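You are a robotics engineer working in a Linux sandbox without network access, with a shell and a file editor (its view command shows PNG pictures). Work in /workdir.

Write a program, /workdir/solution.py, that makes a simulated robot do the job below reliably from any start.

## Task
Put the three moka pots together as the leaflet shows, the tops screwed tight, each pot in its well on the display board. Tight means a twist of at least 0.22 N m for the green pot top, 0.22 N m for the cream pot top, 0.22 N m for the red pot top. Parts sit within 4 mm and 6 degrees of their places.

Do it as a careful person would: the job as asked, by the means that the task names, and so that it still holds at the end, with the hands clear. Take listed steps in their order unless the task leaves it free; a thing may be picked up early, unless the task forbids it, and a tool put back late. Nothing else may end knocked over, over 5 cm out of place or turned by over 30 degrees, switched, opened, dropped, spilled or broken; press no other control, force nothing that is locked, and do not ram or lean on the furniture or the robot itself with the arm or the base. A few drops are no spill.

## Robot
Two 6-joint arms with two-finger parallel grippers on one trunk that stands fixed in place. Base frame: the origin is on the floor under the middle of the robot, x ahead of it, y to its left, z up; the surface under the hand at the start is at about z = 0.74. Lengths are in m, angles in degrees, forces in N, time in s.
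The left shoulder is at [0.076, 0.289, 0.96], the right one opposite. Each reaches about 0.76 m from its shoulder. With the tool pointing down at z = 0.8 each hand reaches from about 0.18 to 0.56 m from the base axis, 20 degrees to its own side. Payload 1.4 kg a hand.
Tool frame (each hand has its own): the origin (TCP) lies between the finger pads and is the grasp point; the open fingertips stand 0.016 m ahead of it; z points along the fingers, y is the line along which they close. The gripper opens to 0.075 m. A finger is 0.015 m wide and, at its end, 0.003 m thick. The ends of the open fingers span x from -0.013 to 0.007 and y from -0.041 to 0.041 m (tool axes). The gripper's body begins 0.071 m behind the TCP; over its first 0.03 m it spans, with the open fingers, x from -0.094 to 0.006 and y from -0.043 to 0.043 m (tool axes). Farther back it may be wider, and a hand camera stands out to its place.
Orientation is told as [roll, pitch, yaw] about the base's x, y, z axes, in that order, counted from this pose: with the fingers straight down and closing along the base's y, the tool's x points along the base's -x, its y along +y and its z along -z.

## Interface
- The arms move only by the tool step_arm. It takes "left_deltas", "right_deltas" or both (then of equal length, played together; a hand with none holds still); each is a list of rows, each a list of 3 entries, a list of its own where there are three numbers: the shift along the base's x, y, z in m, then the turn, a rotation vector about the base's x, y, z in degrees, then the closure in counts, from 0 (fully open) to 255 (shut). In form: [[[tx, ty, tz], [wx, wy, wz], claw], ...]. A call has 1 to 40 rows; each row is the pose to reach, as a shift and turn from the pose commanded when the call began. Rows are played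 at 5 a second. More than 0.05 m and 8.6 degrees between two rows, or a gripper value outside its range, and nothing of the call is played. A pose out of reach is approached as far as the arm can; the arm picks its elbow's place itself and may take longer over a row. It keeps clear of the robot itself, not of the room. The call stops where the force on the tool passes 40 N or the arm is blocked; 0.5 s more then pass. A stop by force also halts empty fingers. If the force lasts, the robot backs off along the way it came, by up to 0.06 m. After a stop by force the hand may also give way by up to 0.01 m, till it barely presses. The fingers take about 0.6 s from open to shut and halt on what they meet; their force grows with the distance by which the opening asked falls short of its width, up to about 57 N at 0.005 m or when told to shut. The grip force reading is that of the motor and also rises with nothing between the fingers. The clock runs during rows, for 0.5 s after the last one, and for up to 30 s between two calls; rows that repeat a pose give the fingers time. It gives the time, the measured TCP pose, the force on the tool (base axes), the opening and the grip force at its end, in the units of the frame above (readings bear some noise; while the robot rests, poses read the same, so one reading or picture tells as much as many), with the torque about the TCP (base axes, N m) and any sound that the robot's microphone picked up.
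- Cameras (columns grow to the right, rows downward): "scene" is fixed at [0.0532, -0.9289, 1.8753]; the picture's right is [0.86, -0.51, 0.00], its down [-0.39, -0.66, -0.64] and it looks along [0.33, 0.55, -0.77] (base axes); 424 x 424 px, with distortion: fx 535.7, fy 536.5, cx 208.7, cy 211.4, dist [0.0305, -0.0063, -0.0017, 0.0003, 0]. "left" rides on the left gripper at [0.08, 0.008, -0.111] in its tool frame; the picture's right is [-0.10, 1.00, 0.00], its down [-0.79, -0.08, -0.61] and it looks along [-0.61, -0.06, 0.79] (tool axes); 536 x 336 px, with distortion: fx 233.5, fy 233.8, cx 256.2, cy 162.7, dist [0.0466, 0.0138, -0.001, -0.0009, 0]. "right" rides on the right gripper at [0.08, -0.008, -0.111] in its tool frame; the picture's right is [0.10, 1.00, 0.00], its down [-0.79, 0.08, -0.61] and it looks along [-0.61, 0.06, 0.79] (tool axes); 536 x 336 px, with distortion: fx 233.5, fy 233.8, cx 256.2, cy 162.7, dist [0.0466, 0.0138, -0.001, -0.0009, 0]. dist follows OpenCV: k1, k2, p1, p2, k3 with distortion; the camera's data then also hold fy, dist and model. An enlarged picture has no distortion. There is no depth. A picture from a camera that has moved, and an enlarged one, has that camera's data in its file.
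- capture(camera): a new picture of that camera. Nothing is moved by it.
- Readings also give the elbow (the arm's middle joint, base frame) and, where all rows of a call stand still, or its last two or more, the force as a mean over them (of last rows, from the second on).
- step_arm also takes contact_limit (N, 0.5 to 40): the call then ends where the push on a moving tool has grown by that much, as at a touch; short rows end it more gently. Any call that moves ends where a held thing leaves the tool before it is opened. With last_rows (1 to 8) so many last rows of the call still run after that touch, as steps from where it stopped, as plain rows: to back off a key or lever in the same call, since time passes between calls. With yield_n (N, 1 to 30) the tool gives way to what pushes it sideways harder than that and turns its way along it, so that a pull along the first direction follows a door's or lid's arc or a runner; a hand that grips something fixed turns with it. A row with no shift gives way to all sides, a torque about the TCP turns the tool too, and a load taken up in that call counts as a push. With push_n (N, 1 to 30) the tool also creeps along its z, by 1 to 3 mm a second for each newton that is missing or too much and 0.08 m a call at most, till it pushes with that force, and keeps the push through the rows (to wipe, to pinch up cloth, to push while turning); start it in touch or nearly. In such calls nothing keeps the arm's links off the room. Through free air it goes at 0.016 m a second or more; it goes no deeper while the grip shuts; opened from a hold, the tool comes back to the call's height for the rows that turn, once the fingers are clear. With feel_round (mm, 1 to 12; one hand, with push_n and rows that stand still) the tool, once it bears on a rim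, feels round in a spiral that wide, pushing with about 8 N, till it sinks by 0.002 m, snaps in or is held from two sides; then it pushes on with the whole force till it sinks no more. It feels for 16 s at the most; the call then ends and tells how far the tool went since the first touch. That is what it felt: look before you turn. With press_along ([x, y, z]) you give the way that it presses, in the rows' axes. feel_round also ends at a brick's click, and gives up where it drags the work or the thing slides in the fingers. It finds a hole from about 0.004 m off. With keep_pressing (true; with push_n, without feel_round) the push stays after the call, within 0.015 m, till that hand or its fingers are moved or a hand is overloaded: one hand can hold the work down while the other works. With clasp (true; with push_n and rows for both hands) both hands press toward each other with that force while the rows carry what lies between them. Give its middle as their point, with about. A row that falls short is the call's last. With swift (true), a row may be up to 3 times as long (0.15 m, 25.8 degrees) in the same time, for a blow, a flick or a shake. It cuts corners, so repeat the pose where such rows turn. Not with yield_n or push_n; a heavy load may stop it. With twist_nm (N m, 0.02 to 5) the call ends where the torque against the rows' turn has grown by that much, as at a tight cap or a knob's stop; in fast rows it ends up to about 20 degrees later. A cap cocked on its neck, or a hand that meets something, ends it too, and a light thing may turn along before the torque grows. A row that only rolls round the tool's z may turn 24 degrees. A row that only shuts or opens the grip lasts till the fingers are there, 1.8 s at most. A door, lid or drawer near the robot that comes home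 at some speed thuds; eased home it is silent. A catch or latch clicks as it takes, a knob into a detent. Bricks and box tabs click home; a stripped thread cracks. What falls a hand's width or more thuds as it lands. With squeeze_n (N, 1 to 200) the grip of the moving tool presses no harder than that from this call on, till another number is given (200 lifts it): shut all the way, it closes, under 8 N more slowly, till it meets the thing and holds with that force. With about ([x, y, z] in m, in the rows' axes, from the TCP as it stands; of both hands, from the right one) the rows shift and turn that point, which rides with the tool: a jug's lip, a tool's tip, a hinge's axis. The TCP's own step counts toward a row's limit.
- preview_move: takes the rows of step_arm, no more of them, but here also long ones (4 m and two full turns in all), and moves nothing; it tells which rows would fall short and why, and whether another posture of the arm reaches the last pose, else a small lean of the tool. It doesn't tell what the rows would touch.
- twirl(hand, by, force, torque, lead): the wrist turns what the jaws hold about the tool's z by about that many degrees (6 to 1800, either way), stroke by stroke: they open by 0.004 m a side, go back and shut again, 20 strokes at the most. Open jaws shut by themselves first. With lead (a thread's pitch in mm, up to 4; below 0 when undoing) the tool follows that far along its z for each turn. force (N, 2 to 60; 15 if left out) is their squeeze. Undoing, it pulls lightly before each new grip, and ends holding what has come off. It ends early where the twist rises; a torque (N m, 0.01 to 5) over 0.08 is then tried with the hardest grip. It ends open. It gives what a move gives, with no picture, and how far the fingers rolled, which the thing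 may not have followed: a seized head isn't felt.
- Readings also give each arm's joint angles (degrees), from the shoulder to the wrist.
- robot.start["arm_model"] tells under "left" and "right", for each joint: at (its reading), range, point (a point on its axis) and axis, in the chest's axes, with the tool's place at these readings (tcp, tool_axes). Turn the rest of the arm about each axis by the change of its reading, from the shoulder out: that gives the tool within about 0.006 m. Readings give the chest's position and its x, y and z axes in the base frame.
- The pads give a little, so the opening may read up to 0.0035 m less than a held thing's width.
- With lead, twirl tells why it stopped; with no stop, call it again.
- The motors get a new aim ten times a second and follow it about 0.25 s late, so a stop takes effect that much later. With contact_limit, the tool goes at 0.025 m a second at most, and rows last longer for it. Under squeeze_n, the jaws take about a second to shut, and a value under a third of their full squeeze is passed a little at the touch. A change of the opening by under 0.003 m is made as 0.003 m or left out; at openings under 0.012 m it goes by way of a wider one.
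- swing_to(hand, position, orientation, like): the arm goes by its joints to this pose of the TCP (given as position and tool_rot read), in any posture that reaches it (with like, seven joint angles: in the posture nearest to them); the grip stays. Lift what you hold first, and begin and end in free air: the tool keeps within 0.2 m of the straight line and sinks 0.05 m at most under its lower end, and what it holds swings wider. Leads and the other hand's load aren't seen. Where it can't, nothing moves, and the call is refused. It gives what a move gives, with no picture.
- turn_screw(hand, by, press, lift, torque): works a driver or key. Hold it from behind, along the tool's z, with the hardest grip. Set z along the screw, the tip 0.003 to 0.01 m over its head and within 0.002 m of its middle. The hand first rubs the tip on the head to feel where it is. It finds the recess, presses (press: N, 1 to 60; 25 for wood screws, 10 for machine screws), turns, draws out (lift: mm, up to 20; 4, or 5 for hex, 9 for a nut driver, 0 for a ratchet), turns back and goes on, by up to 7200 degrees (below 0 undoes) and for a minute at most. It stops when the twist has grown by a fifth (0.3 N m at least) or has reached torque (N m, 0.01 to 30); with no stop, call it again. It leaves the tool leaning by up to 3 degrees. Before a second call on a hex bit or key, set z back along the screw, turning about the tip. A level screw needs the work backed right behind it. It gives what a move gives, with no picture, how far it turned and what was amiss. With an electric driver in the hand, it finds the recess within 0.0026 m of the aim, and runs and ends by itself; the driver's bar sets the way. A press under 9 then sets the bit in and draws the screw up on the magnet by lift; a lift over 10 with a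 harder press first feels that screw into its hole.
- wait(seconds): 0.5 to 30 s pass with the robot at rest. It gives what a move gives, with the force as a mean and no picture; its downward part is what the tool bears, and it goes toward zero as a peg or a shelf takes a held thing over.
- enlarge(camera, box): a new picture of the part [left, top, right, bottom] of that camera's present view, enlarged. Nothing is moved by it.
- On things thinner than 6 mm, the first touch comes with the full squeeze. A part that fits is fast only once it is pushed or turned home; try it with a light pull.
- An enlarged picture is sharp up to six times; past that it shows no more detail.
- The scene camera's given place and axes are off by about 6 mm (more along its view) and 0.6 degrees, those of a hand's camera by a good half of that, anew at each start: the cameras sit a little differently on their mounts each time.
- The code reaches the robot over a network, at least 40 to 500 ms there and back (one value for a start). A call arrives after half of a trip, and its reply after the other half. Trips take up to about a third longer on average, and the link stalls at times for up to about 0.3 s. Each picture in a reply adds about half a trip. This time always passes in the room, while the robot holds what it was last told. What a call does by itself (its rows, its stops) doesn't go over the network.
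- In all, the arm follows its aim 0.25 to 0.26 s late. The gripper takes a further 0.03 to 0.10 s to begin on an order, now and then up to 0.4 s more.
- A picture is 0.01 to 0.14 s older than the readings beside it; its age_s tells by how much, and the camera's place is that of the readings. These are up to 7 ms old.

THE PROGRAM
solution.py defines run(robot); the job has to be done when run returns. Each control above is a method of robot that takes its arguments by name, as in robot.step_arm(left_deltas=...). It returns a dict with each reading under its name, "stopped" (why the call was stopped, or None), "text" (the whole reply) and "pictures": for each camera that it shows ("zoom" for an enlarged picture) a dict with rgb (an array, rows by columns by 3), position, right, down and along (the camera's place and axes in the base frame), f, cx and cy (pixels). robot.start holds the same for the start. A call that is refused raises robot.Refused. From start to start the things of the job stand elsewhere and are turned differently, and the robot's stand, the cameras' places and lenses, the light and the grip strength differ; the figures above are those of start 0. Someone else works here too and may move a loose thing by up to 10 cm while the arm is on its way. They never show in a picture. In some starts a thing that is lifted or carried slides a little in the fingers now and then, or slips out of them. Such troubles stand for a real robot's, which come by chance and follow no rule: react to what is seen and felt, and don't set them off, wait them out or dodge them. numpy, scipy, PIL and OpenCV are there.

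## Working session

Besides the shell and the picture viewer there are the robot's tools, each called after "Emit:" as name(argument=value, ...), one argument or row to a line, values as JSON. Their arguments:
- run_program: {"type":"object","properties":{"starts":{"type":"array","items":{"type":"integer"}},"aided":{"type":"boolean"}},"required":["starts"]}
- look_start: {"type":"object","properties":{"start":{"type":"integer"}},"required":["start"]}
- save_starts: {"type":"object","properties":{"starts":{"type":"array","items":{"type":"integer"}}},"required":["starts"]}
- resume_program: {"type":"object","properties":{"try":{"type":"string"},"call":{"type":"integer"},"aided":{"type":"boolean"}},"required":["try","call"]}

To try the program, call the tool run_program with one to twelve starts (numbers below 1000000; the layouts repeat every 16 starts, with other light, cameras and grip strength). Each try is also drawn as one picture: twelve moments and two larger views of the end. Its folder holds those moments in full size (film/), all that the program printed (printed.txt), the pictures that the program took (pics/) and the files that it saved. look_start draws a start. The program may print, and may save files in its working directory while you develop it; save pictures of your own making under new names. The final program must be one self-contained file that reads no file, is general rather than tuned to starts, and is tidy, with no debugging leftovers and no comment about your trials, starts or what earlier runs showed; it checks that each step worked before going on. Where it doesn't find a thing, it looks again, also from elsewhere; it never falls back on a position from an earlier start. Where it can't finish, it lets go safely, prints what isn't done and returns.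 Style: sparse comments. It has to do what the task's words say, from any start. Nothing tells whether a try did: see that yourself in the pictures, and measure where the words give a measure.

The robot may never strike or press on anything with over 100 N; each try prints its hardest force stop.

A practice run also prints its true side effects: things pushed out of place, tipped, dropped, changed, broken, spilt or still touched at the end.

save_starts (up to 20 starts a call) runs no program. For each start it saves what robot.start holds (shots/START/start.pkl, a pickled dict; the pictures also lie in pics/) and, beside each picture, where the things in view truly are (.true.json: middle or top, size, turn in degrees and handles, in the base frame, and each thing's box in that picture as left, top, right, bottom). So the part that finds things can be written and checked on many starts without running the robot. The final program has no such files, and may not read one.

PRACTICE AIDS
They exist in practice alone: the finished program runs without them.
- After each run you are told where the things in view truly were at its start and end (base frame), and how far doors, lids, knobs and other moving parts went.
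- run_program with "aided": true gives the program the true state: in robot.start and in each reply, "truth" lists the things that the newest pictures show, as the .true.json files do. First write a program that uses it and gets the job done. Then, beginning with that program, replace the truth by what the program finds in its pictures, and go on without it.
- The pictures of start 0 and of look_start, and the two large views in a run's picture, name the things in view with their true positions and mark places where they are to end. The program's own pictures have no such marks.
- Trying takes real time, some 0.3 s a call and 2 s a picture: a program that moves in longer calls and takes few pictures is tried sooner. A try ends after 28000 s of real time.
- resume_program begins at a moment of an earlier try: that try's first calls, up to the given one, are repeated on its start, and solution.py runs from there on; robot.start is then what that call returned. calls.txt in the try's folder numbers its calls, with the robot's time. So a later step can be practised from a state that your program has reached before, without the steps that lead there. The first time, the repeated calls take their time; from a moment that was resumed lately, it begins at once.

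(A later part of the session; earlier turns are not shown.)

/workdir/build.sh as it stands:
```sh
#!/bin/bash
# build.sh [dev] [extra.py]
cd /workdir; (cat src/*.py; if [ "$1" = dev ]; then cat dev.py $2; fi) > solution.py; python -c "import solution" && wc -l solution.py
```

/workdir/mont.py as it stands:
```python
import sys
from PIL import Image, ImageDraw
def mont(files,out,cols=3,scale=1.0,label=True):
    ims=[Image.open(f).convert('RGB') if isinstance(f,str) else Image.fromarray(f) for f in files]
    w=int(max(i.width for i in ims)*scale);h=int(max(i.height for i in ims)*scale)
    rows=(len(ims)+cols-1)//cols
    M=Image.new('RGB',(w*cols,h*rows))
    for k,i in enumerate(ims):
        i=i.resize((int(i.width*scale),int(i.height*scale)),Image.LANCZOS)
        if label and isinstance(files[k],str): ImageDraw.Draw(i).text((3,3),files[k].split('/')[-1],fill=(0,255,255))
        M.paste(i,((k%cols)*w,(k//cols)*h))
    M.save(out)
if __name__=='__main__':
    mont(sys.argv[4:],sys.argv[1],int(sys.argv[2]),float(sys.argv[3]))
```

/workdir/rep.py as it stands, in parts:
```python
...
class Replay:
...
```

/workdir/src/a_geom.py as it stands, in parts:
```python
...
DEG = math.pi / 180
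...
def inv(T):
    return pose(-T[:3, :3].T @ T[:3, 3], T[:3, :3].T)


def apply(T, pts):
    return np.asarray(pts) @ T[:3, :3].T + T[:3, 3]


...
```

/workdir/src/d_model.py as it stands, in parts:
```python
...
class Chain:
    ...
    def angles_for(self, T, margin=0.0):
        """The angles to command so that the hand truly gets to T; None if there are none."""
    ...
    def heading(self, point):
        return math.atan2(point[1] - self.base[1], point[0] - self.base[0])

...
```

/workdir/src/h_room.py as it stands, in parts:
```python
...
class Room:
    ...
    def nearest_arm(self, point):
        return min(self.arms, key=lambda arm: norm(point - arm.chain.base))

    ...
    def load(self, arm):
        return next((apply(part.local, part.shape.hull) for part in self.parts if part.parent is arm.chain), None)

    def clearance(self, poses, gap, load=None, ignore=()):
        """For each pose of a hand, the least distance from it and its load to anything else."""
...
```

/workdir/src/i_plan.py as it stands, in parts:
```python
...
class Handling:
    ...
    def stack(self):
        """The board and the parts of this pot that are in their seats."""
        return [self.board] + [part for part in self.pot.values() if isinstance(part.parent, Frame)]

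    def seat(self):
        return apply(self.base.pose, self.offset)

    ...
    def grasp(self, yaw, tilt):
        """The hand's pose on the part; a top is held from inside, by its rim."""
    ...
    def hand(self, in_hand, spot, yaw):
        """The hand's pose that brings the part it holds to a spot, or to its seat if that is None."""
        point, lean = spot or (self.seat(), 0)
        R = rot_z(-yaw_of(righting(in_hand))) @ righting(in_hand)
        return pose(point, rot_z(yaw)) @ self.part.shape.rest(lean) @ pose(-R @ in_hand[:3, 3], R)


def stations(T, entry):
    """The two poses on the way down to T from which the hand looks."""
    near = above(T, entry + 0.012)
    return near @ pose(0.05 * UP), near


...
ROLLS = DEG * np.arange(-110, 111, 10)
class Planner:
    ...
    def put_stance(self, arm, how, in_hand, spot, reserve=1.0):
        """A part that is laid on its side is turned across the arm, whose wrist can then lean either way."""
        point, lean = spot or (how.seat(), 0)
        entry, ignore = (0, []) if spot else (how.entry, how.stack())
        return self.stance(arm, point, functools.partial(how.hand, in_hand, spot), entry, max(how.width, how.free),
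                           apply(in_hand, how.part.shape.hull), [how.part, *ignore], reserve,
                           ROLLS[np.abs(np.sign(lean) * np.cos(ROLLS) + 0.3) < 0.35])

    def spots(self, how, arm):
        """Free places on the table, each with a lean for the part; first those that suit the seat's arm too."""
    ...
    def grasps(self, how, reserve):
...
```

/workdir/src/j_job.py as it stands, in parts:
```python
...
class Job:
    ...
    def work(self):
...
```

```bash
cd /workdir && cat src/d_model.py src/e_camera.py; cat pics.py calls.py
```

```text
# ---------------------------------------------------------------- estimation

def spread(*sigmas):
    """Covariance of a pose from three sigmas in mm and three in degrees."""
    return np.diag((np.array(sigmas, float) * ([0.001] * 3 + [DEG] * 3)) ** 2)


def motion(A, B, point):
    """The small motion about a point that takes pose A to pose B."""
    M = B @ inv(A)
    return np.concatenate([apply(M, point) - point, rotvec(M[:3, :3])])


def twice(R):
    return np.kron(np.eye(2), R)


def lever(arm):
    """Carries a small motion over to a pivot that lies farther by this arm."""
    M = np.eye(6)
    M[:3, 3:] = np.cross(np.eye(3), arm).T
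    return M


class Filter:
    """One Kalman filter over the errors of the arms, the cameras and the things."""

    def __init__(self):
        self.cov = np.zeros((0, 0))
        self.slots = {}

    def reset(self, owner, cov):
        if owner not in self.slots:
            self.slots[owner] = slice(len(self.cov), len(self.cov) + len(cov))
            self.cov = np.pad(self.cov, (0, len(cov)))
        s = self.slots[owner]
        self.cov[s] = self.cov[:, s] = 0
        self.cov[s, s] = cov

    def loosen(self, owner, cov):
        self.cov[self.slots[owner], self.slots[owner]] += cov

    def state(self):
        return self.cov.copy(), {owner: dict(vars(owner)) for owner in self.slots}

    def restore(self, cov, owners):
        self.cov = cov.copy()
        for owner, values in owners.items():
            vars(owner).update(values)

    def slope(self, frame, against, point):
        """How the motion of one frame against another depends on all errors."""
        J = np.zeros((6, len(self.cov)))
        for sign, f in ((1, frame), (-1, against)):
            while f is not None:
                J[:, self.slots[f]] += sign * f.slope(point)
                f = f.parent
        return J

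    def update(self, J, information, pull):
        gain = self.cov @ J.T @ np.linalg.inv(np.eye(len(J)) + information @ J @ self.cov @ J.T)
        self.cov -= gain @ information @ J @ self.cov
        self.cov = (self.cov + self.cov.T) / 2
        change = gain @ pull
        for owner, s in self.slots.items():
            owner.correct(change[s])


class Frame:
    """An uncertain pose, in the room or riding on another frame."""

    def __init__(self, estimate, shape=None):
        self.estimate, self.shape = estimate, shape
        self.local, self.parent = None, None
        self.mark = np.zeros(3) if shape is None else shape.mark

    def put(self, local, cov, parent=None):
        self.local, self.parent = local, parent
        self.estimate.reset(self, cov)
        return self

    @property
    def pose(self):
        return self.local if self.parent is None else self.parent.pose @ self.local

    @property
    def at(self):
        return self.pose[:3, 3]

    @property
    def held(self):
        return isinstance(self.parent, Chain)

    def slope(self, point):
        M = lever(point - apply(self.pose, self.mark))
        return M if self.parent is None else M @ twice(self.parent.pose[:3, :3])

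    def correct(self, x):
        self.local = shifted(self.local, x, apply(self.local, self.mark))


class Chain:
    """The links of an arm, and the errors by which the hand's true pose differs from its reading."""

    parent = None
    axes = np.array([(0, 0, 1), (0, 1, 0), (0, 1, 0), (0, 1, 0), (1, 0, 0), (0, 0, 1)], float)
    links = np.array([(0, 0, 0), (0.02, 0, 0), (0, 0, 0.264), (0.245, 0, 0.06), (0, 0, -0.074), (0, 0, 0)])
    foot, wrist = np.array([0.06, 0.3, 0]), np.array([0.044, 0, 0.1663])
    sigmas = np.concatenate([[0.0045] * 3, [0.001] * 18, DEG * np.array(
        [2, 2, 2, 2, 2, 4] + [0.15] * 6 + [0, 1, 1, 10, 10, 0] + [0.8, 0.8])])

    def __init__(self, estimate, side, chest):
        self.base = chest + self.foot * (1, side, 1)
        ends = DEG * np.array([[148 * side, -88, -62, -178, -88, -118], [-173 * side, 118, 85, -2, 88, 118]])
        self.low, self.high = ends.min(0), ends.max(0)
        self.estimate, self.angles = estimate, np.zeros(6)
        self.forget()

    def forget(self):
        self.errors = np.zeros(len(self.sigmas))
        self.estimate.reset(self, np.diag(self.sigmas ** 2))
        self.set(self.angles)

    def frames(self, q, shifts=np.zeros((7, 3)), lean=(0, 0)):
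        out = [pose(self.base, rot((*lean, 0)))]
        for link, shift, axis, angle in zip(self.links, shifts, self.axes, q):
            out.append(out[-1] @ pose(link + shift, rot(axis * angle)))
        return out[1:] + [out[-1] @ pose(shifts[6] - self.wrist)]

    def solve(self, T):
        """Joint angles of a pose as it is read; the arm is stretched out toward one that is too far."""
        w = apply(T, self.wrist) - self.base
        swing = math.atan2(w[1], w[0])
        M = rot_z(-swing) @ T[:3, :3]
        pitch = math.atan2(M[0, 2], M[2, 2])
        upper, fore, drop = self.links[2, 2], norm(self.links[3]), -self.links[4, 2]
        r, z = norm(w[:2]) - self.links[1, 0] + drop * math.sin(pitch), w[2] + drop * math.cos(pitch)
        d = min(max(math.hypot(r, z), 0.05), upper + fore - 1e-6)
        shoulder = math.atan2(r, z) - math.acos((upper ** 2 + d * d - fore ** 2) / (2 * upper * d))
        elbow = (math.asin((upper ** 2 + fore ** 2 - d * d) / (2 * upper * fore))
                 + math.atan2(self.links[3, 2], self.links[3, 0]))
        return np.array([swing, shoulder, elbow, pitch - shoulder - elbow,
                         -math.asin(np.clip(M[1, 2], -1, 1)), math.atan2(M[1, 0], M[1, 1])])

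    def truly(self, q, errors=None):
        shifts, offsets, gains, sags, lean = np.split(self.errors if errors is None else errors, (21, 27, 33, 39))
        frames = np.array(self.frames(q))
        axes = np.einsum("kij,kj->ki", frames[:6, :3, :3], self.axes)
        loads = np.cross(axes, apply(frames[6], (0.044, 0, 0.1)) - frames[:6, :3, 3])[:, 2]
        return self.frames(q + offsets + gains * q + sags * loads, shifts.reshape(7, 3), lean)[6]

    def angles_for(self, T, margin=0.0):
        """The angles to command so that the hand truly gets to T; None if there are none."""
        aim = T
        for _ in range(3):
            q = self.solve(aim)
            aim = self.frames(q)[6] @ inv(self.truly(q)) @ T
        q = self.solve(aim)
        return q if (q > self.low + margin).all() and (q < self.high - margin).all() else None

    def heading(self, point):
        return math.atan2(point[1] - self.base[1], point[0] - self.base[0])

    def drift(self, share):
        self.estimate.loosen(self, np.diag((share * self.sigmas) ** 2))

    def set(self, q):
        self.angles, self.pose, self.slopes = q, self.truly(q), None

    def slope(self, point):
        if self.slopes is None:
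            self.slopes = np.array([motion(self.pose, self.truly(self.angles, self.errors + e), self.pose[:3, 3])
                                    for e in 1e-5 * np.eye(len(self.errors))]).T / 1e-5
        return lever(point - self.pose[:3, 3]) @ self.slopes

    def correct(self, x):
        self.errors = self.errors + x
        self.pose = self.truly(self.angles)


def search(view, pts, tangents, weights, pivot, cov, count=120, step=1.5):
    """The likely motion about the pivot that lays the outline best on the picture's edges."""
    pick = slice(None, None, max(1, len(pts) // count))
    pts, tangents, weights = pts[pick], tangents[pick], weights[pick] / weights[pick].sum()
    values, vectors = np.linalg.eigh(cov)
    root = vectors * np.sqrt(np.maximum(values, 0))
    J = edge_slopes(view, pts, tangents, pivot)[2] @ root
    values, vectors = np.linalg.eigh(2 * J.T @ (J * weights[:, None]))
    pixels, ways = np.sqrt(np.maximum(values[3:], 1e-9)), (root @ vectors[:, 3:]).T

    def support(x):
        R = Rotation.from_rotvec(x[:, 3:]).as_matrix().transpose(0, 2, 1)
        traced = view.trace((pts - pivot) @ R + (pivot + x[:, :3])[:, None], tangents @ R)
        return view.support(*traced, 0.9 * 1.5 ** round(math.log(pitch / step, 1.5))) @ weights

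    best, extent, pitch = np.zeros(3), 3.5 * pixels, step
    while np.prod(2 * (extent // pitch) + 1) > 6000:
        pitch *= 1.2
    while True:
        axes = [np.arange(-(e // pitch), e // pitch + 1) * pitch / p for e, p in zip(extent, pixels)]
        grid = best + np.stack(np.meshgrid(*axes), -1).reshape(-1, 3)
        score = np.concatenate([support(x) for x in np.array_split(grid @ ways, 1 + len(grid) // 100)])
        best = grid[(score * np.exp(-0.015 * (grid ** 2).sum(1))).argmax()]
        if pitch <= step:
            return best @ ways
        extent, pitch = np.minimum(extent, 1.5 * pitch), max(step, pitch / 2.5)


Fit = namedtuple("Fit", "information pull quality share points pose")


def fit(view, shape, T, cov, blockers=()):
    """Lays a shape that is expected at T (camera frame) on the picture.

    Gives the information and pull of its edges, their quality, the share and number of them in view, and its pose.
    """
    pivot = apply(T, shape.mark)
    spacing = float(np.clip(3 * norm(pivot) / view.focal[0], 0.001, 0.003))
    pts, tangents, weights, share = visible_outline(view, shape, T, blockers, spacing)
    if len(pts) < 20:
        return None
    x = search(view, pts, tangents, weights, pivot, cov)
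    for reaches in ((3, 2.2), (1.8, 1.5, 1.5)):
        placed = shifted(T, x, pivot)
        pts, tangents, weights, share = visible_outline(view, shape, placed, blockers, spacing)
        if len(pts) < 20:
            return None
        for reach in reaches:
            M = shifted(T, x, pivot) @ inv(placed)
            outline = apply(M, pts), tangents @ M[:3, :3].T
            information, pull = edge_equations(view, *outline, weights, pivot + x[:3], reach)
            pull = pull + information @ x
            x = cov @ np.linalg.solve(np.eye(6) + information @ cov, pull)
    uv, normals = view.trace(*outline)
    quality = float(view.support(uv, normals) @ balanced(normals, weights))
    return Fit(information, pull, quality, share, len(pts), shifted(T, x, pivot))


def tilted(T, mark):
    """The pose, and poses that are tilted all round about the mark."""
    tilts = [(0, 0, 0), *circle(10 * DEG, 0, 6)[0], *circle(20 * DEG, 0, 12)[0]]
    return [T @ pose(mark, rot(tilt)) @ pose(-mark) for tilt in tilts]


Sight = namedtuple("Sight", "quality share credible")
SURE = 0.55


def in_line(shape, mark, other, other_mark):
    """Whether two shapes with these marks (camera frame) may overlap in a picture."""
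    sizes = sum(math.hypot(s.radius, s.mark[2]) / norm(m) for s, m in ((shape, mark), (other, other_mark)))
    return norm(unit(mark) - unit(other_mark)) < sizes


class Camera(Frame):
    def __init__(self, estimate, robot, name):
        super().__init__(estimate)
        self.robot, self.name = robot, name

    def picture(self, box=None):
        if box is None:
            return View(self.robot.capture(camera=self.name)["pictures"][self.name])
        return View(self.robot.enlarge(camera=self.name, box=[int(b) for b in box])["pictures"]["zoom"])

    def mosaic(self, area):
        """One sharp picture of the points of an area, put together from enlarged ones."""
        whole = self.picture()
        seen = apply(inv(whole.given), area)
        uv = whole.project(seen)
        uv = uv[((uv > 0) & (uv < whole.size - 1)).all(1)]
        zoom = float(np.clip(np.median(seen[:, 2]) / whole.focal[0] / 0.0008, 2, 5))
        low, side = np.floor(uv.min(0)), int(whole.size.min() / zoom)
        size = tuple(int(n) for n in (uv.max(0) - low) * zoom)
        f, centre = whole.focal[0] * zoom, (whole.centre - low) * zoom
        total = np.zeros((*size[::-1], 4), np.float32)
        for cell in np.unique((uv - low) // (side - 8), axis=0):
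            corner = np.clip(low + cell * (side - 8) - 4, 0, whole.size - side)
            tile = self.picture([*corner, *(corner + side)])
            fade = np.minimum(cv2.distanceTransform(tile.clear.astype(np.uint8), cv2.DIST_C, 3), 12)[..., None]
            scale = f / tile.focal[0]
            warp = np.column_stack([scale * np.eye(2), centre - scale * tile.centre])
            total += cv2.warpAffine(np.dstack([tile.rgb * fade, fade]), warp, size)
        right, down, along, position = whole.given[:3].T
        view = View({"rgb": total[..., :3] / np.maximum(total[..., 3:], 1e-3), "f": f, "cx": centre[0] + 0.5,
                     "cy": centre[1] + 0.5, "right": right, "down": down, "along": along, "position": position})
        view.clear *= total[..., 3] > 3
        return view

    def expectation(self, thing, point=None):
        J = twice(self.pose[:3, :3].T) @ self.estimate.slope(
            thing, self, apply(thing.pose, thing.mark) if point is None else point)
        return J, J @ self.estimate.cov @ J.T

    def in_view(self, view, things):
        """The things that reach into the picture, each with its pose and with what may hide it."""
        back = inv(self.pose)
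        poses = {t: back @ t.pose for t in things}
        marks = {t: apply(T, t.mark) for t, T in poses.items()}
        found = []
        for t in things:
            outside = np.abs(view.project(marks[t]) - view.size / 2) - view.size / 2
            if marks[t][2] > 0.03 and outside.max() < view.focal[0] * t.shape.radius / marks[t][2]:
                near = [o for o in things if o is not t and in_line(t.shape, marks[t], o.shape, marks[o])]
                found.append((t, poses[t], [(o.shape, poses[o]) for o in near]))
        return found

    def align(self, view, things):
        """A first, coarse fit of the camera to all that it sees."""
        found = self.in_view(view, things)
        outlines = [visible_outline(view, t.shape, T, blockers) for t, T, blockers in found]
        if sum(len(o[0]) for o in outlines) < 40:
            return
        pts, tangents, weights = (np.concatenate([o[k] for o in outlines]) for k in range(3))
        pivot = pts.mean(0)
        J = np.average([self.expectation(f[0], apply(self.pose, pivot))[0] for f in found], 0,
                       [len(o[0]) for o in outlines])
        cov = J @ self.estimate.cov @ J.T
        slopes = edge_slopes(view, pts, tangents, pivot)[2]
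        information = slopes.T @ slopes / len(pts)
        if np.trace(information @ cov) > 3 ** 2:
            x = search(view, pts, tangents, weights, pivot, cov, 400)
            self.estimate.update(J, information / 2, information @ x / 2)

    def measure(self, view, thing, blockers=(), doubted=False):
        """Fits one thing and, if the fit is credible, learns from it; a doubted one may have shifted or tilted."""
        J, cov = self.expectation(thing)
        T = inv(self.pose) @ thing.pose
        floor = spread(0.15, 0.15, 0.9, 0.3, 0.3, 0.3) * max(1.0, norm(T[:3, 3]) / view.focal[0] / 0.0005) ** 2
        result = fit(view, thing.shape, T, cov + 4 * floor, blockers)
        if result is None:
            return Sight(0.0, 0.0, False)
        information, pull, quality, share, points, _ = result
        if doubted and quality < SURE and isinstance(thing.shape, Round):
            fits = [fit(view, thing.shape, P, spread(4, 4, 4, 4, 4, 4), blockers) for P in tilted(T, thing.mark)]
            best = max([result] + [f for f in fits if f and f.share > 0.4], key=lambda f: f.quality)
            if best.quality > max(0.45, quality + 0.13):
                thing.local = thing.local @ inv(T) @ best.pose
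                self.estimate.loosen(thing, spread(3, 3, 3, 4, 4, 4))
                return self.measure(view, thing, blockers)
        damping = np.linalg.inv(np.eye(6) + information @ floor)
        information, pull = damping @ information, damping @ pull
        x = np.linalg.solve(information + np.linalg.inv(100 * (cov + floor)), pull)
        surprise = x @ np.linalg.solve(np.eye(6) + information @ cov, information @ x)
        credible = quality > 0.28 and (share > 0.2 or points > 80) and surprise < 40
        if credible:
            self.estimate.update(J, information, pull)
        return Sight(quality, share, credible)

    def observe(self, view, things, doubted):
        self.align(view, [t for t in things if not t.held])
        found = self.in_view(view, things)
        found.sort(key=lambda f: -f[0].shape.radius / norm(f[1][:3, 3]))
        return {thing: self.measure(view, thing, blockers, thing in doubted) for thing, _, blockers in found}
import sys,glob,os
from mont import mont
fs=[]
for a in sys.argv[2:]:
    if 'start' in a: files=sorted([f for f in glob.glob(f'/workdir/runs/{a}/pics/*.png') if not os.path.basename(f).startswith('000_')],key=lambda f:int(os.path.basename(f).split('_')[0]))
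    else: fs.append(files[int(a)-1])
if os.path.exists('tmp/a.png'): os.remove('tmp/a.png')
mont(fs,'tmp/a.png',min(len(fs),3),float(sys.argv[1]))
import sys,pickle,numpy as np
st,rec=pickle.load(open(f'/workdir/runs/{sys.argv[1]}/rec.pkl','rb'))
for i in range(int(sys.argv[2]),int(sys.argv[3])+1):
    k,kw,r=rec[i-1];s=''
    if k=='step_arm':
        h='left' if 'left_deltas' in kw else 'right';rows=kw[h+'_deltas']
        s=f"{h[0]} n{len(rows)} claw {rows[-1][2]} {np.round(np.array(r[h+'_position'])*1e3).astype(int).tolist()} {r[h+'_tool_rot']} F{r[h+'_contact_force']} gap {r[h+'_finger_gap']} gf {r[h+'_gripper_force']} {(r['stopped'] or '')[:18]} {r.get('heard') or ''}"
    print(i,k[:4],s,*[(x['centre'],x['tilt']) for x in r.get('truth') or () if len(sys.argv)>4 and all(w in x['name'] for w in sys.argv[4:])])
```

```bash
cd /workdir && ./build.sh dev
```

```text
1910 solution.py
```

Emit:
run_program(
  starts=[120,123,124],
)

```text
start 120: the program ran to its end; ended at 1079 s after 582 calls; force stops 0; side effects: none; picture: runs/031_start120/film.png
truly, at the start (base frame, m): beech display board middle [0.291, -0.014, 0.749], turned -87.0 degrees; small boiler middle [0.373, 0.41, 0.766], turned 55.0 degrees; small coffee funnel middle [0.485, -0.1, 0.768], turned -90.0 degrees; small filter plate middle [0.411, 0.06, 0.762], turned -90.0 degrees; green pot lid middle [0.273, -0.433, 0.754], turned 165.0 degrees; medium boiler middle [0.244, 0.25, 0.77], turned -93.0 degrees; medium coffee funnel middle [0.485, 0.06, 0.772], turned -90.0 degrees; medium filter plate middle [0.411, -0.02, 0.762], turned -90.0 degrees; cream pot lid middle [0.255, 0.428, 0.754], turned 18.0 degrees; large boiler middle [0.371, 0.276, 0.774], turned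 -106.0 degrees; large coffee funnel middle [0.509, 0.182, 0.77], turned 100.0 degrees; large filter plate middle [0.411, -0.1, 0.762], turned -90.0 degrees; red pot lid middle [0.628, 0.324, 0.754], turned -149.0 degrees; green pot top middle [0.439, -0.204, 0.773], turned 13.0 degrees; cream pot top middle [0.29, -0.332, 0.777], turned 11.0 degrees; red pot top middle [0.457, -0.366, 0.781], turned -68.0 degrees
truly, at the end (base frame, m): beech display board middle [0.29, -0.014, 0.749], turned -87.0 degrees; small boiler middle [0.287, 0.121, 0.778], turned -98.0 degrees; green pot lid middle [0.273, -0.433, 0.754], turned 165.0 degrees; medium boiler middle [0.295, -0.009, 0.782], turned 143.0 degrees; cream pot lid middle [0.296, -0.009, 0.885], turned -75.0 degrees; large boiler middle [0.3, -0.145, 0.786], turned 173.0 degrees; red pot lid middle [0.628, 0.324, 0.754], turned -149.0 degrees; green pot top middle [0.287, 0.11, 0.827], turned -88.0 degrees; cream pot top middle [0.296, -0.02, 0.839], turned -87.0 degrees; red pot top middle [0.301, -0.155, 0.851], turned -85.0 degrees
red lid: no way was found to take the red lid
red lid: no way was found to take the red lid
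green lid: no way was found to take the green lid
green lid: no way was found to take the green lid
red lid: no way was found to take the red lid
red lid: no way was found to take the red lid
green lid: no way was found to take the green lid
green lid: no way was found to take the green lid
red lid: no way was found to take the red lid
red lid: no way was found to take the red lid
green lid: no way was found to take the green lid
green lid: no way was found to take the green lid
not done: red lid, green lid

start 123: the program ran to its end; ended at 1092 s after 629 calls; force stops 0; side effects: none; picture: runs/031_start123/film.png
truly, at the start (base frame, m): beech display board middle [0.337, -0.049, 0.749], turned -85.0 degrees; small boiler middle [0.507, 0.229, 0.766], turned -8.0 degrees; small coffee funnel middle [0.559, -0.157, 0.768], turned -90.0 degrees; small filter plate middle [0.484, 0.002, 0.762], turned -90.0 degrees; green pot lid middle [0.482, -0.472, 0.754], turned 108.0 degrees; medium boiler middle [0.387, 0.238, 0.77], turned -82.0 degrees; medium coffee funnel middle [0.558, 0.003, 0.772], turned -90.0 degrees; medium filter plate middle [0.485, -0.078, 0.762], turned -90.0 degrees; cream pot lid middle [0.285, 0.294, 0.754], turned -115.0 degrees; large boiler middle [0.486, 0.127, 0.774], turned -102.0 degrees; large coffee funnel middle [0.559, -0.077, 0.776], turned -90.0 degrees; large filter plate middle [0.485, -0.158, 0.762], turned -90.0 degrees; red pot lid middle [0.511, 0.394, 0.754], turned 125.0 degrees; green pot top middle [0.498, -0.261, 0.773], turned -15.0 degrees; cream pot top middle [0.307, -0.333, 0.777], turned 147.0 degrees; red pot top middle [0.555, -0.352, 0.781], turned 1.0 degrees
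truly, at the end (base frame, m): beech display board middle [0.336, -0.05, 0.749], turned -85.0 degrees; small boiler middle [0.328, 0.084, 0.778], turned -106.0 degrees; green pot lid middle [0.327, 0.083, 0.869], turned -175.0 degrees; medium boiler middle [0.342, -0.045, 0.782], turned 0.0 degrees; cream pot lid middle [0.342, -0.044, 0.885], turned -123.0 degrees; large boiler middle [0.354, -0.179, 0.786], turned 136.0 degrees; red pot lid middle [0.355, -0.179, 0.901], turned 55.0 degrees; green pot top middle [0.329, 0.074, 0.827], turned -83.0 degrees; cream pot top middle [0.343, -0.056, 0.839], turned -83.0 degrees; red pot top middle [0.355, -0.19, 0.851], turned -83.0 degrees
all three pots are put together

start 124: the program ran to its end; ended at 1154 s after 622 calls; force stops 0; side effects: none; picture: runs/031_start124/film.png
truly, at the start (base frame, m): beech display board middle [0.249, 0.039, 0.749], turned -88.0 degrees; small boiler middle [0.594, 0.347, 0.766], turned -159.0 degrees; small coffee funnel middle [0.505, 0.03, 0.762], turned 1.0 degrees; small filter plate middle [0.388, 0.115, 0.762], turned -80.0 degrees; green pot lid middle [0.328, -0.33, 0.754], turned 0.0 degrees; medium boiler middle [0.261, 0.323, 0.77], turned -170.0 degrees; medium coffee funnel middle [0.461, 0.128, 0.772], turned -80.0 degrees; medium filter plate middle [0.401, 0.036, 0.762], turned -80.0 degrees; cream pot lid middle [0.269, 0.434, 0.754], turned 111.0 degrees; large boiler middle [0.373, 0.311, 0.774], turned -78.0 degrees; large coffee funnel middle [0.483, 0.223, 0.77], turned 174.0 degrees; large filter plate middle [0.415, -0.043, 0.762], turned -80.0 degrees; red pot lid middle [0.47, 0.509, 0.754], turned 9.0 degrees; green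 pot top middle [0.484, -0.19, 0.773], turned 0.0 degrees; cream pot top middle [0.302, -0.217, 0.777], turned 7.0 degrees; red pot top middle [0.546, -0.322, 0.781], turned -59.0 degrees
truly, at the end (base frame, m): beech display board middle [0.247, 0.04, 0.749], turned -88.0 degrees; small boiler middle [0.247, 0.174, 0.778], turned 27.0 degrees; green pot lid middle [0.247, 0.173, 0.869], turned 77.0 degrees; medium boiler middle [0.252, 0.044, 0.782], turned 10.0 degrees; cream pot lid middle [0.251, 0.044, 0.885], turned 20.0 degrees; large boiler middle [0.256, -0.091, 0.786], turned 111.0 degrees; red pot lid middle [0.256, -0.09, 0.901], turned -78.0 degrees; green pot top middle [0.247, 0.163, 0.827], turned -90.0 degrees; cream pot top middle [0.252, 0.033, 0.839], turned -89.0 degrees; red pot top middle [0.257, -0.102, 0.851], turned -88.0 degrees
all three pots are put together
```

```bash
cd /workdir && grep -n "PICK\| put\|TROUBLE\|TURN\|END" runs/031_start120/log.txt | cut -c1-150; cat off.py; cat t18.py
```

```text
4:#33 p20 t52 PICK large boiler left tilt 15 yaw -6 cost 18
10:#43 p22 t98  put None yaw -61
19:#56 p26 t114 PICK medium boiler left tilt 0 yaw -57 cost 4
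25:#66 p28 t131  put None yaw -53
34:#79 p32 t146 PICK small boiler left tilt 0 yaw 18 cost 1
40:#89 p34 t164  put None yaw -38
49:#101 p38 t179 PICK large funnel left tilt 20 yaw -15 cost 23
55:#111 p40 t195  put None yaw -61
65:#124 p44 t213 PICK medium funnel left tilt 0 yaw 70 cost 11
71:#134 p46 t232  put None yaw -53
81:#147 p50 t250 PICK small funnel right tilt 15 yaw 24 cost 17
87:#157 p52 t272  put None yaw 60
97:#170 p56 t289 PICK large plate right tilt 0 yaw 48 cost 3
103:#181 p58 t306  put None yaw 31
113:#194 p62 t321 PICK medium plate right tilt 5 yaw 37 cost 6
119:#205 p64 t339  put None yaw 50
129:#217 p68 t352 PICK small plate left tilt 0 yaw -35 cost 1
135:#227 p70 t374  put None yaw -38
145:#239 p74 t388 PICK red top right tilt 0 yaw -9 cost 1
151:#249 p76 t411  put None yaw 31
161:#261 p80 t425 TURN red top
185:#338 p88 t592 PICK cream top right tilt 0 yaw -10 cost 1
191:#347 p90 t612  put None yaw 50
201:#361 p94 t630 TURN cream top
222:#425 p101 t766 PICK green top right tilt 15 yaw 33 cost 19
228:#434 p103 t786  put None yaw 61
239:#448 p107 t805 TURN green top
266:#536 p116 t993 TROUBLE in taking no way was found to take the red lid
268:#538 p116 t999 TROUBLE in taking no way was found to take the red lid
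270:#540 p116 t1003 PICK cream lid left tilt 0 yaw 41 cost 2
276:#549 p118 t1018  put None yaw -53
286:#561 p122 t1033 TROUBLE in taking no way was found to take the green lid
288:#563 p122 t1038 TROUBLE in taking no way was found to take the green lid
290:#565 p122 t1043 TROUBLE in taking no way was found to take the red lid
292:#567 p122 t1048 TROUBLE in taking no way was found to take the red lid
294:#569 p122 t1052 TROUBLE in taking no way was found to take the green lid
296:#571 p122 t1056 TROUBLE in taking no way was found to take the green lid
298:#573 p122 t1060 TROUBLE in taking no way was found to take the red lid
300:#575 p122 t1063 TROUBLE in taking no way was found to take the red lid
302:#577 p122 t1067 TROUBLE in taking no way was found to take the green lid
304:#579 p122 t1071 TROUBLE in taking no way was found to take the green lid
306:#582 p122 t1079 END cpu 126 []
import glob,pickle,time,sys,json
for f in sorted(glob.glob('/workdir/src/*.py')): exec(compile(open(f).read(),f,'exec'))
from mont import mont
np.set_printoptions(precision=2,suppress=True,linewidth=190)
def tsize(n): return 0 if ('small' in n or 'green' in n) else 1 if ('medium' in n or 'cream' in n) else 2
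def tshape(n): return Board() if 'board' in n else Round(n.split()[-1],tsize(n))
def tpose(t):
    c=np.array(t['centre']);c[2]=t['foot_top_z'][0];R=rot_z(t['yaw']*DEG)
    if 'pot top' in t['name']: c-=R@(.011,0,0)
    return pose(c,R)
def rd(r,h): return pose(r[h+'_position'],Rotation.from_euler('xyz',r[h+'_tool_rot'],degrees=True).as_matrix())
def draw(view,pts,im=None,s=1,col=(0,255,255)):
    if im is None: im=cv2.resize(view.rgb.astype(np.uint8),None,fx=s,fy=s,interpolation=cv2.INTER_CUBIC)
    for u in np.round((view.project(pts)+.5)*s-.5).astype(int):
        if 0<=u[0]<im.shape[1] and 0<=u[1]<im.shape[0]: im[u[1],u[0]]=col
    return im
def unpack(p):
    v=View(p);v.clear=p['clear'].astype(np.float32);return v
def survey(k):
    d=pickle.load(open(glob.glob(f'/workdir/runs/01[67]_start{k}/survey.pkl')[0],'rb'))
    d['truth']={tshape(t['name']).name:tpose(t) for t in json.load(open(f'/workdir/shots/{k%16}/pics/000_scene.true.json'))['things']}
    return d
class Fake:
    def __init__(s,start): s.start=start
def setup(k,calib=False):
    d=survey(k);E=Filter();arms={h:Arm(Fake(d['start']),E,h) for h in ('left','right')};v=unpack(d['mosaic'])
    sc=Camera(E,None,'scene').put(v.given,spread(6,6,6,.5,.5,.5))
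    for a,q in zip(arms.values(),d['q']): v.cover([apply(inv(v.given),c) for c in a.solids(q)])
    shots=[Shot(v,sc)]
    for h,gap,p in d['hand']:
        a=arms[h];a.camera.picture=lambda box=None:View(p);shots.append(Shot(a.picture(),a.camera))
    T={s.name:Frame(E,s) for s in [Board()]+[Round(kd,i) for kd in KINDS for i in range(3)]}
    if calib:
        for n,t in T.items(): t.put(d['truth'][n],spread(1,1,.3,.05,.05,.5 if t.shape.kind=='board' else 0))
        d['sights']=[s.observe(list(T.values())) for s in shots]
    return d,E,arms,shots,T
cv2.setNumThreads(1)
# planner coverage for moved parts: t18.py first last samples
from off import *
import off
src=open('/workdir/dev.py').read();exec(src[src.index('def _tname'):src.index('class Spy')])
class R:
    class Refused(Exception): pass
Z=np.zeros((6,6))
def setup(s):
    r=R();r.start=pickle.load(open(f'/workdir/shots/{s}/start.pkl','rb'));job=Job(r);room=job.room
    tr={_tname(x['name']):x for c in('scene','left','right') for x in json.load(open(f'/workdir/shots/{s}/pics/000_{c}.true.json'))['things']}
    for t in room.things[1:]:
        if t.shape.name in tr: room.known.append(t.put(_tpose(tr[t.shape.name]),Z))
    room.known.append(room.leaflet.put(leaflet_guess([Shot(View(r.start['pictures']['scene']),room.scene)],room.leaflet.shape),Z))
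    job.planner.note_table();return job
def attempt(job,how):
    part=how.part;out=[]
    try:
        for k in range(4):
            p=job.planner.taking(how);p.arm.chain.set(p.arm.chain.angles_for(how.grasp(*p[2:])));part.put(inv(p.arm.pose)@part.pose,Z,p.arm.chain)
            spot,yaw=job.planner.putting(p.arm,how,[None,*job.planner.spots(how,p.arm)]);out.append('%s t%.0f%s'%(p.arm.name[0],p.tilt/DEG,' -> %s'%spot[0][:2] if spot else ''))
            part.put(how.hand(part.local,spot,yaw)@part.local,Z)
            if not spot: break
        else: out.append('FAIL loop')
    except Trouble as e: out.append('FAIL')
    return ' | '.join(out)
if __name__=='__main__':
  for s in range(int(sys.argv[1]),int(sys.argv[2])+1):
    job=setup(s);room=job.room;rng=np.random.default_rng(s);print('layout',s,'leaflet',room.leaflet.at[:2],len(room.known))
    for how in job.steps:
        part=how.part
        if part not in room.known: continue
        T0=part.pose;n=0
        for _ in range(60 if T0[2,3]<.743 else 0):
            T=pose(rot_z(rng.uniform(0,6.28))@(rng.uniform(.05,.1),0,0))@T0
            if min(t.shape.distance(apply(inv(t.pose)@T,np.vstack([part.shape.skin,part.shape.hull]))).min() for t in room.placed() if t is not part)<.005 or T[0,3]<.2: continue
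            if min(norm(T[:2,3]-xy) for xy in job.planner.rack)<.06+part.shape.radius: continue
            part.put(T,Z);t0=time.time();r=min(norm((T[:3,3]-a.chain.base)[:2]) for a in room.arms)
            print(s,part.shape.name,T[:2,3],'r %.3f'%r,attempt(job,how),'%.0fs'%(time.time()-t0),flush=True);n+=1
            if n>=int(sys.argv[3]): break
        part.put(pose(how.offset-how.thread*UP),Z,how.base)
```

```bash
cd /workdir && cat > t20.py <<'EOF'
import sys;sys.path.insert(0,'/workdir')
from rep import *
import off
class Stop(BaseException): pass
R=Replay(sys.argv[1],10000);job=Job(R)
tk=Planner.taking
def T(s,how):
    try: return tk(s,how)
    except Trouble: 
        job.how=how;raise Stop
Planner.taking=T
try: job.work()
except Stop: pass
Planner.taking=tk
R.rec=R.rec[:0]
pickle.dump(job,open('tmp/job.pkl','wb'))
EOF
time python t20.py 031_start120
```

```text
real	1m37.809s
user	2m13.764s
sys	0m1.326s
```

```bash
cd /workdir && cat > t21.py <<'EOF'
import sys;sys.path.insert(0,'/workdir')
from rep import *
job=pickle.load(open('tmp/job.pkl','rb'));P=job.planner;room=job.room
for name in ('red lid','green lid'):
    how=next(h for h in job.steps if h.part.shape.name==name)
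    print(name,how.part.at,how.seat())
    st=inv(how.grasp(0,0))@how.part.pose
    print([ [P.put_stance(a,how,st,None,r) for a in room.arms] for r in (1,.6,.3)])
    print([(round(p.cost),p.arm.name,round(p.tilt/DEG)) for p in P.grasps(how,1)])
    print(len(P.spots(how,room.nearest_arm(how.part.at))))
    arm=room.nearest_arm(how.seat())
    for yaw in arm.chain.heading(how.seat())+ROLLS[::3]:
        T=how.hand(st,None,yaw);poses=[T,*stations(T,how.entry)]
        print(round(yaw/DEG),[ (arm.chain.angles_for(X,-1)/DEG).round() for X in poses],room.clearance(poses,.04,apply(st,how.part.shape.hull),[how.part,*how.stack()])*1e3)
    print(arm.chain.low/DEG,arm.chain.high/DEG,arm.chain.errors[21:27]/DEG,arm.chain.errors[:3]*1e3)
EOF
python t21.py
```

```text
red lid [0.63 0.32 0.74] [ 0.31 -0.15  0.89]
[[(inf, 0.0), (np.float64(0.5710940079047444), np.float64(0.5424630428650948))], [(inf, 0.0), (np.float64(0.5710940079047444), np.float64(0.5424630428650948))], [(inf, 0.0), (np.float64(0.5710940079047444), np.float64(0.5424630428650948))]]
[]
12
-79 [array([  25.,    3.,   26.,  -28.,   -1., -104.]), array([  24.,    1.,   12.,  -12.,   -1., -103.]), array([  25.,    2.,   23.,  -24.,   -1., -104.])] [30.18 78.05 30.16]
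-49 [array([ 25.,   8.,  21., -27.,  -1., -74.]), array([ 25.,   6.,   7., -12.,  -1., -74.]), array([ 25.,   7.,  18., -23.,  -1., -74.])] [29.29 78.06 29.25]
-19 [array([ 27.,  12.,  16., -26.,  -1., -46.]), array([ 27.,  10.,   2., -11.,  -1., -46.]), array([ 27.,  11.,  13., -23.,  -1., -46.])] [29.13 78.06 29.1 ]
11 [array([ 30.,  14.,  13., -26.,  -1., -19.]), array([ 30.,  13.,  -1., -11.,  -1., -19.]), array([ 30.,  14.,  10., -22.,  -1., -19.])] [29.74 78.06 29.7 ]
41 [array([ 34.,  15.,  12., -26.,  -1.,   7.]), array([ 34.,  13.,  -2., -11.,  -1.,   7.]), array([ 34.,  14.,   9., -22.,  -1.,   7.])] [31.06 78.05 31.02]
71 [array([ 38.,  13.,  14., -26.,  -1.,  34.]), array([ 37.,  11.,   0., -11.,  -1.,  34.]), array([ 37.,  12.,  11., -22.,  -1.,  34.])] [31.77 78.05 31.75]
101 [array([ 40.,   9.,  18., -27.,  -1.,  61.]), array([ 40.,   8.,   5., -12.,  -1.,  61.]), array([ 40.,   9.,  15., -23.,  -1.,  61.])] [30.18 78.05 30.16]
131 [array([ 41.,   5.,  23., -28.,  -1.,  90.]), array([ 41.,   3.,  10., -12.,  -1.,  90.]), array([ 41.,   4.,  20., -24.,  -1.,  90.])] [29.29 78.06 29.25]
[-148.  -88.  -62. -178.  -88. -118.] [173. 118.  85.  -2.  88. 118.] [-0.67  1.26 -0.15 -1.12  2.2   0.71] [ 0.88 -7.82  0.52]
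green lid [0.62 0.33 0.74] [0.29 0.11 0.86]
[[(np.float64(0.2342382836263202), np.float64(-0.6764461939068876)), (inf, 0.0)], [(np.float64(0.2342382836263202), np.float64(-0.6764461939068876)), (inf, 0.0)], [(np.float64(0.2342382836263202), np.float64(-0.6764461939068876)), (inf, 0.0)]]
[]
12
-149 [array([ -50.,    3.,   32.,  -39.,    1., -101.]), array([ -49.,   -0.,   20.,  -23.,    1., -102.]), array([ -49.,    2.,   29.,  -35.,    1., -101.])] [41.37 55.69 49.46]
-119 [array([-49.,   8.,  27., -38.,   1., -72.]), array([-49.,   5.,  15., -23.,   1., -72.]), array([-49.,   7.,  24., -34.,   1., -72.])] [35.9  55.19 46.85]
-89 [array([-47.,  12.,  22., -37.,   1., -44.]), array([-47.,   9.,  10., -22.,   1., -44.]), array([-47.,  11.,  19., -34.,   1., -44.])] [48.89 55.18 52.94]
-59 [array([-43.,  14.,  19., -37.,   1., -18.]), array([-43.,  11.,   8., -22.,   1., -18.]), array([-43.,  13.,  17., -33.,   1., -18.])] [35.86 55.65 48.34]
-29 [array([-39.,  15.,  19., -37.,   1.,   8.]), array([-39.,  11.,   7., -22.,   1.,   8.]), array([-39.,  13.,  16., -33.,   1.,   8.])] [37.38 56.59 47.65]
1 [array([-36.,  13.,  21., -37.,   1.,  35.]), array([-35.,   9.,  10., -22.,   1.,  35.]), array([-36.,  12.,  19., -33.,   1.,  35.])] [50.83 56.66 52.85]
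31 [array([-33.,   9.,  25., -38.,   1.,  62.]), array([-33.,   6.,  14., -23.,   1.,  62.]), array([-33.,   8.,  23., -34.,   1.,  62.])] [50.88 55.69 53.83]
61 [array([-32.,   5.,  31., -39.,   1.,  91.]), array([-32.,   1.,  19., -23.,   1.,  91.]), array([-32.,   3.,  28., -35.,   1.,  91.])] [55.05 55.19 55.09]
[-173.  -88.  -62. -178.  -88. -118.] [148. 118.  85.  -2.  88. 118.] [ 0.46  0.42  0.73  2.74 -1.42  1.8 ] [20.73 -5.27 -2.07]
```

```bash
cd /workdir && head -4 runs/031_start120/log.txt | cut -c1-250; cat src/g_find.py
```

```text
#12 p10 t7 identify 1 missing ['green lid'] [] median err 
#33 p20 t52 identify 11 missing ['green lid'] [] median err 
#33 p20 t52 identify 11 missing [] [] median err 
#33 p20 t52 PICK large boiler left tilt 15 yaw -6 cost 18


# ---------------------------------------------------------------- finding things

TABLE = 0.74
CELL = 0.0012
GRID = np.stack(np.meshgrid(np.arange(0.13, 0.86, CELL), np.arange(-0.76, 0.76, CELL), indexing="ij"), -1)


def from_above(view, camera_pose, z):
    """The picture's edges, and where it shows anything, laid on a level plane."""
    coarse = GRID[::8, ::8]
    seen = apply(inv(camera_pose), np.dstack([coarse, np.full(coarse.shape[:2], z)]))
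    uv = np.where(seen[..., 2:] > 0.02, view.project(seen), -1e4).astype(np.float32)
    uv = cv2.warpAffine(uv, 8 * np.eye(2, 3), GRID.shape[1::-1], borderValue=(-1e4, -1e4))
    clear = cv2.erode(cv2.remap(view.clear, uv, None, cv2.INTER_NEAREST), None)
    return edge_field(cv2.remap(view.smooth, uv, None, cv2.INTER_LINEAR)) * clear[..., None], clear


def match(field, pts, tangents):
    """How well level edges fit with their origin at each cell of the plane."""
    cells = np.round(pts[:, :2] / CELL).astype(int)
    half = np.abs(cells).max(0) + 3
    angle = 2 * np.arctan2(-tangents[:, 1], tangents[:, 0])
    score = 0
    for k, part in enumerate((np.cos(angle), np.sin(angle))):
        kernel = np.zeros(2 * half + 1, np.float32)
        np.add.at(kernel, tuple((cells + half).T), part / len(pts))
        score = score + cv2.filter2D(field[..., k], -1, cv2.GaussianBlur(kernel, (0, 0), 0.7),
                                     borderType=cv2.BORDER_CONSTANT)
    return score


def peaks(score, count, least):
    cells = np.argwhere((score == cv2.dilate(score, np.ones((21, 21)))) & (score > least))
    return [(score[i, j], GRID[i, j]) for i, j in sorted(cells, key=lambda c: -score[tuple(c)])[:count]]


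class Shot:
    """A picture, and where its camera was as far as is known by now."""

    def __init__(self, view, camera):
        self.view, self.camera = view, camera
        self.angles = None if camera.parent is None else camera.parent.angles

    @property
    def pose(self):
        return self.camera.local if self.angles is None else self.camera.parent.truly(self.angles) @ self.camera.local

    def observe(self, things, doubted=()):
        chain = self.camera.parent
        if chain is None:
            return self.camera.observe(self.view, things, doubted)
        present = chain.angles
        chain.set(self.angles)
        sights = self.camera.observe(self.view, things, doubted)
        chain.set(present)
        return sights

    def without(self, parts):
        """The same picture with these parts masked."""
        shot = copy.copy(self)
        shot.view = copy.copy(self.view)
        skins = [apply(inv(self.pose) @ part.pose, part.shape.skin) for part in parts]
        shot.view.cover([skin for skin in skins if skin[:, 2].min() > 0.02])
        return shot

    def colours(self, pts):
        """The picture's colours at points of the room, and whether they are in view."""
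        seen = apply(inv(self.pose), pts)
        uv = self.view.project(seen)
        return sample(self.view.smooth, uv), (sample(self.view.clear, uv) > 0.99) & (seen[..., 2] > 0.02)


def right_colour(shot, shape, T):
    eye = apply(inv(T), shot.pose[:3, 3])
    for pts, wanted in shape.patches:
        colours, seen = shot.colours(apply(T, pts))
        seen &= ~shape.hides(pts, eye)
        if seen.sum() > 5:
            r, g, b = colours[seen].T + 5
            low, middle, high = np.percentile(g / np.maximum(r, b), (12, 50, 88))
            dark = np.percentile(r, 20) < 135
            tests = {"green": high > (1 if dark else 1.08), "red": low < 0.55,
                     "plain": 0.55 < middle < 1.08, "black": dark}
            if not tests[wanted]:
                return False
    return True


def judge(shots, shape, T, others, slack):
    """How well all the pictures bear out that the shape stands at T, give or take some mm."""
    total, weight = 0.0, 0.3
    cov = spread(slack, slack, slack / 2, *np.multiply((3, 3, 4), leaning(T, 12)))
    for shot in shots:
        back = inv(shot.pose)
        M = twice(back[:3, :3])
        mark = apply(back @ T, shape.mark)
        blockers = [(o.shape, back @ o.pose) for o in others
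                    if in_line(shape, mark, o.shape, apply(back @ o.pose, o.mark))]
        result = fit(shot.view, shape, back @ T, M @ cov @ M.T, blockers)
        if result is not None:
            share = result.share * min(1.0, 0.001 * shot.view.focal[0] / norm(mark))
            total += share * result.quality * (1 if right_colour(shot, shape, T) else 0.4)
            weight += share
    return total / weight


def round_guesses(shots, shape, foot):
    rim = shape.mark[2]
    rings = joined([(*circle(r, z, 150), 1) for r, z, _ in shape.rings if abs(z - rim) < 0.002])
    total, weight = 0, 0.5
    for shot in shots:
        field, clear = from_above(shot.view, shot.pose, foot + rim)
        score = match(field, *rings[:2])
        total = total + 0.3 * score + 0.7 * cv2.dilate(score, None)
        weight = weight + cv2.blur(clear, (40, 40))
    return [pose((*xy, foot)) for _, xy in peaks(total / weight, 4, 0.12)]


def lying_guesses(shots, shape, lean, near):
    """Likely poses of a part that lies on its side near a place."""
    tiles, steps = (np.array([(x, y, 0) for x in side for y in side])
                    for side in (0.05 * np.arange(-3, 4), 0.0025 * np.arange(-10, 11)))
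    guesses = []
    for tile, yaw in itertools.product(tiles + near, np.arange(0, 360, 15) * DEG):
        T, score = pose(tile, rot_z(yaw)) @ shape.rest(lean), np.zeros(len(steps))
        for view, back in ((shot.view, inv(shot.pose)) for shot in shots):
            shifts = view.project(apply(back, tile + steps + 0.02 * UP))
            if sample(view.clear, shifts).any():
                pts, tangents, weights, share = visible_outline(view, shape, back @ T, spacing=0.005)
                if share > 0.3:
                    uv, normals = view.trace(pts, tangents)
                    support = view.support(uv + (shifts - shifts.mean(0))[:, None], normals, 1.5)
                    score += share * support @ balanced(normals, weights)
        guesses.append((score.max(), pose(steps[score.argmax()]) @ T))
    return [T for _, T in sorted(guesses, key=lambda g: -g[0])[:8]]


def board_guesses(shots, board):
    planes = [from_above(shot.view, shot.pose, TABLE + board.height) for shot in shots]
    field = cv2.GaussianBlur(sum(p[0] for p in planes) / (sum(p[1] for p in planes) + 0.3)[..., None], (0, 0), 1)
    pts, tangents, _ = board.outline(None, 0.004)
    turns = np.array([rot_z(a) for a in np.arange(0, 360, 0.5) * DEG])
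    tx, ty = np.moveaxis(tangents @ turns.transpose(0, 2, 1), 2, 0)[:2]
    guesses = []
    for well, radius in zip(board.wells, board.well_radii):
        for _, xy in peaks(match(field, *circle(radius, 0, 150)), 8, 0.05):
            cells = (((pts - well) @ turns.transpose(0, 2, 1))[..., :2] + xy - GRID[0, 0]) / CELL
            f = sample(field, cells[..., ::-1])
            score = (f[..., 0] * (tx * tx - ty * ty) - 2 * f[..., 1] * tx * ty).mean(1)
            guesses.append((score.max(), pose((*xy, TABLE), turns[score.argmax()]) @ pose(-well)))
    return [T for _, T in sorted(guesses, key=lambda g: -g[0])[:4]]


def leaflet_guess(shots, leaflet):
    inner, outer = (np.vstack([segment(a, b, 10)[0] for a, b in zip(c, c[1:] + c[:1])])
                    for c in (leaflet.corners(-0.016), leaflet.corners(0.016)))
    best, steps = np.array([0.65, 0, 0]), np.array([0.015, 0.025, 3 * DEG])
    for count, band in ((12, 1), (4, 0.6), (4, 0.25)):
        grid = best + steps * np.stack(np.meshgrid(*[np.arange(-count, count + 1)] * 3), -1).reshape(-1, 3)
        turns = Rotation.from_rotvec(-grid[:, 2:] * UP).as_matrix()
        places = np.column_stack([grid[:, :2], np.full(len(grid), TABLE)])[:, None]
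        score = 0
        for shot in shots:
            (a, seen_a), (b, seen_b) = (shot.colours((inner + outer + s * band * (outer - inner)) / 2 @ turns + places)
                                        for s in (-1, 1))
            score = score + (np.clip((a - b).min(2), -60, 60) * (seen_a & seen_b)).sum(1)
        best, steps = grid[score.argmax()], steps / 3
    return pose((*best[:2], TABLE), rot_z(best[2]))


def handle_turn(shots, top):
    """The turn about its axis that lays a top's handle on a dark bar in the pictures, and the bar's contrast."""
    angles = np.arange(-180, 180) * DEG
    pts, tangents = (a @ Rotation.from_rotvec(-angles[:, None] * UP).as_matrix() for a in top.shape.handle)
    score = 0
    for shot in shots:
        eye = apply(inv(top.pose), shot.pose[:3, 3])
        across = np.cross(tangents, pts - eye)
        across /= np.linalg.norm(across, axis=2, keepdims=True)
        colours, seen = shot.colours(apply(top.pose, [pts + d * across for d in (-0.008, 0.008, -0.0035, 0.0035)]))
        tone = np.log(colours.max(3) + 30)
        seen = seen.all(0) & ~top.shape.hides(pts.reshape(-1, 3), eye).reshape(pts.shape[:2])
        score = score + (np.clip(tone[:2].min(0) - tone[2:].mean(0), -0.3, 0.8) * seen).mean(1)
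    score = ndimage.gaussian_filter1d(score, 1.5, mode="wrap")
    return angles[score.argmax()], score.max()
```

```bash
cd /workdir && python pics.py 0.8 031_start120 1 16 17 18 19 20
```

```text
(no output)
```

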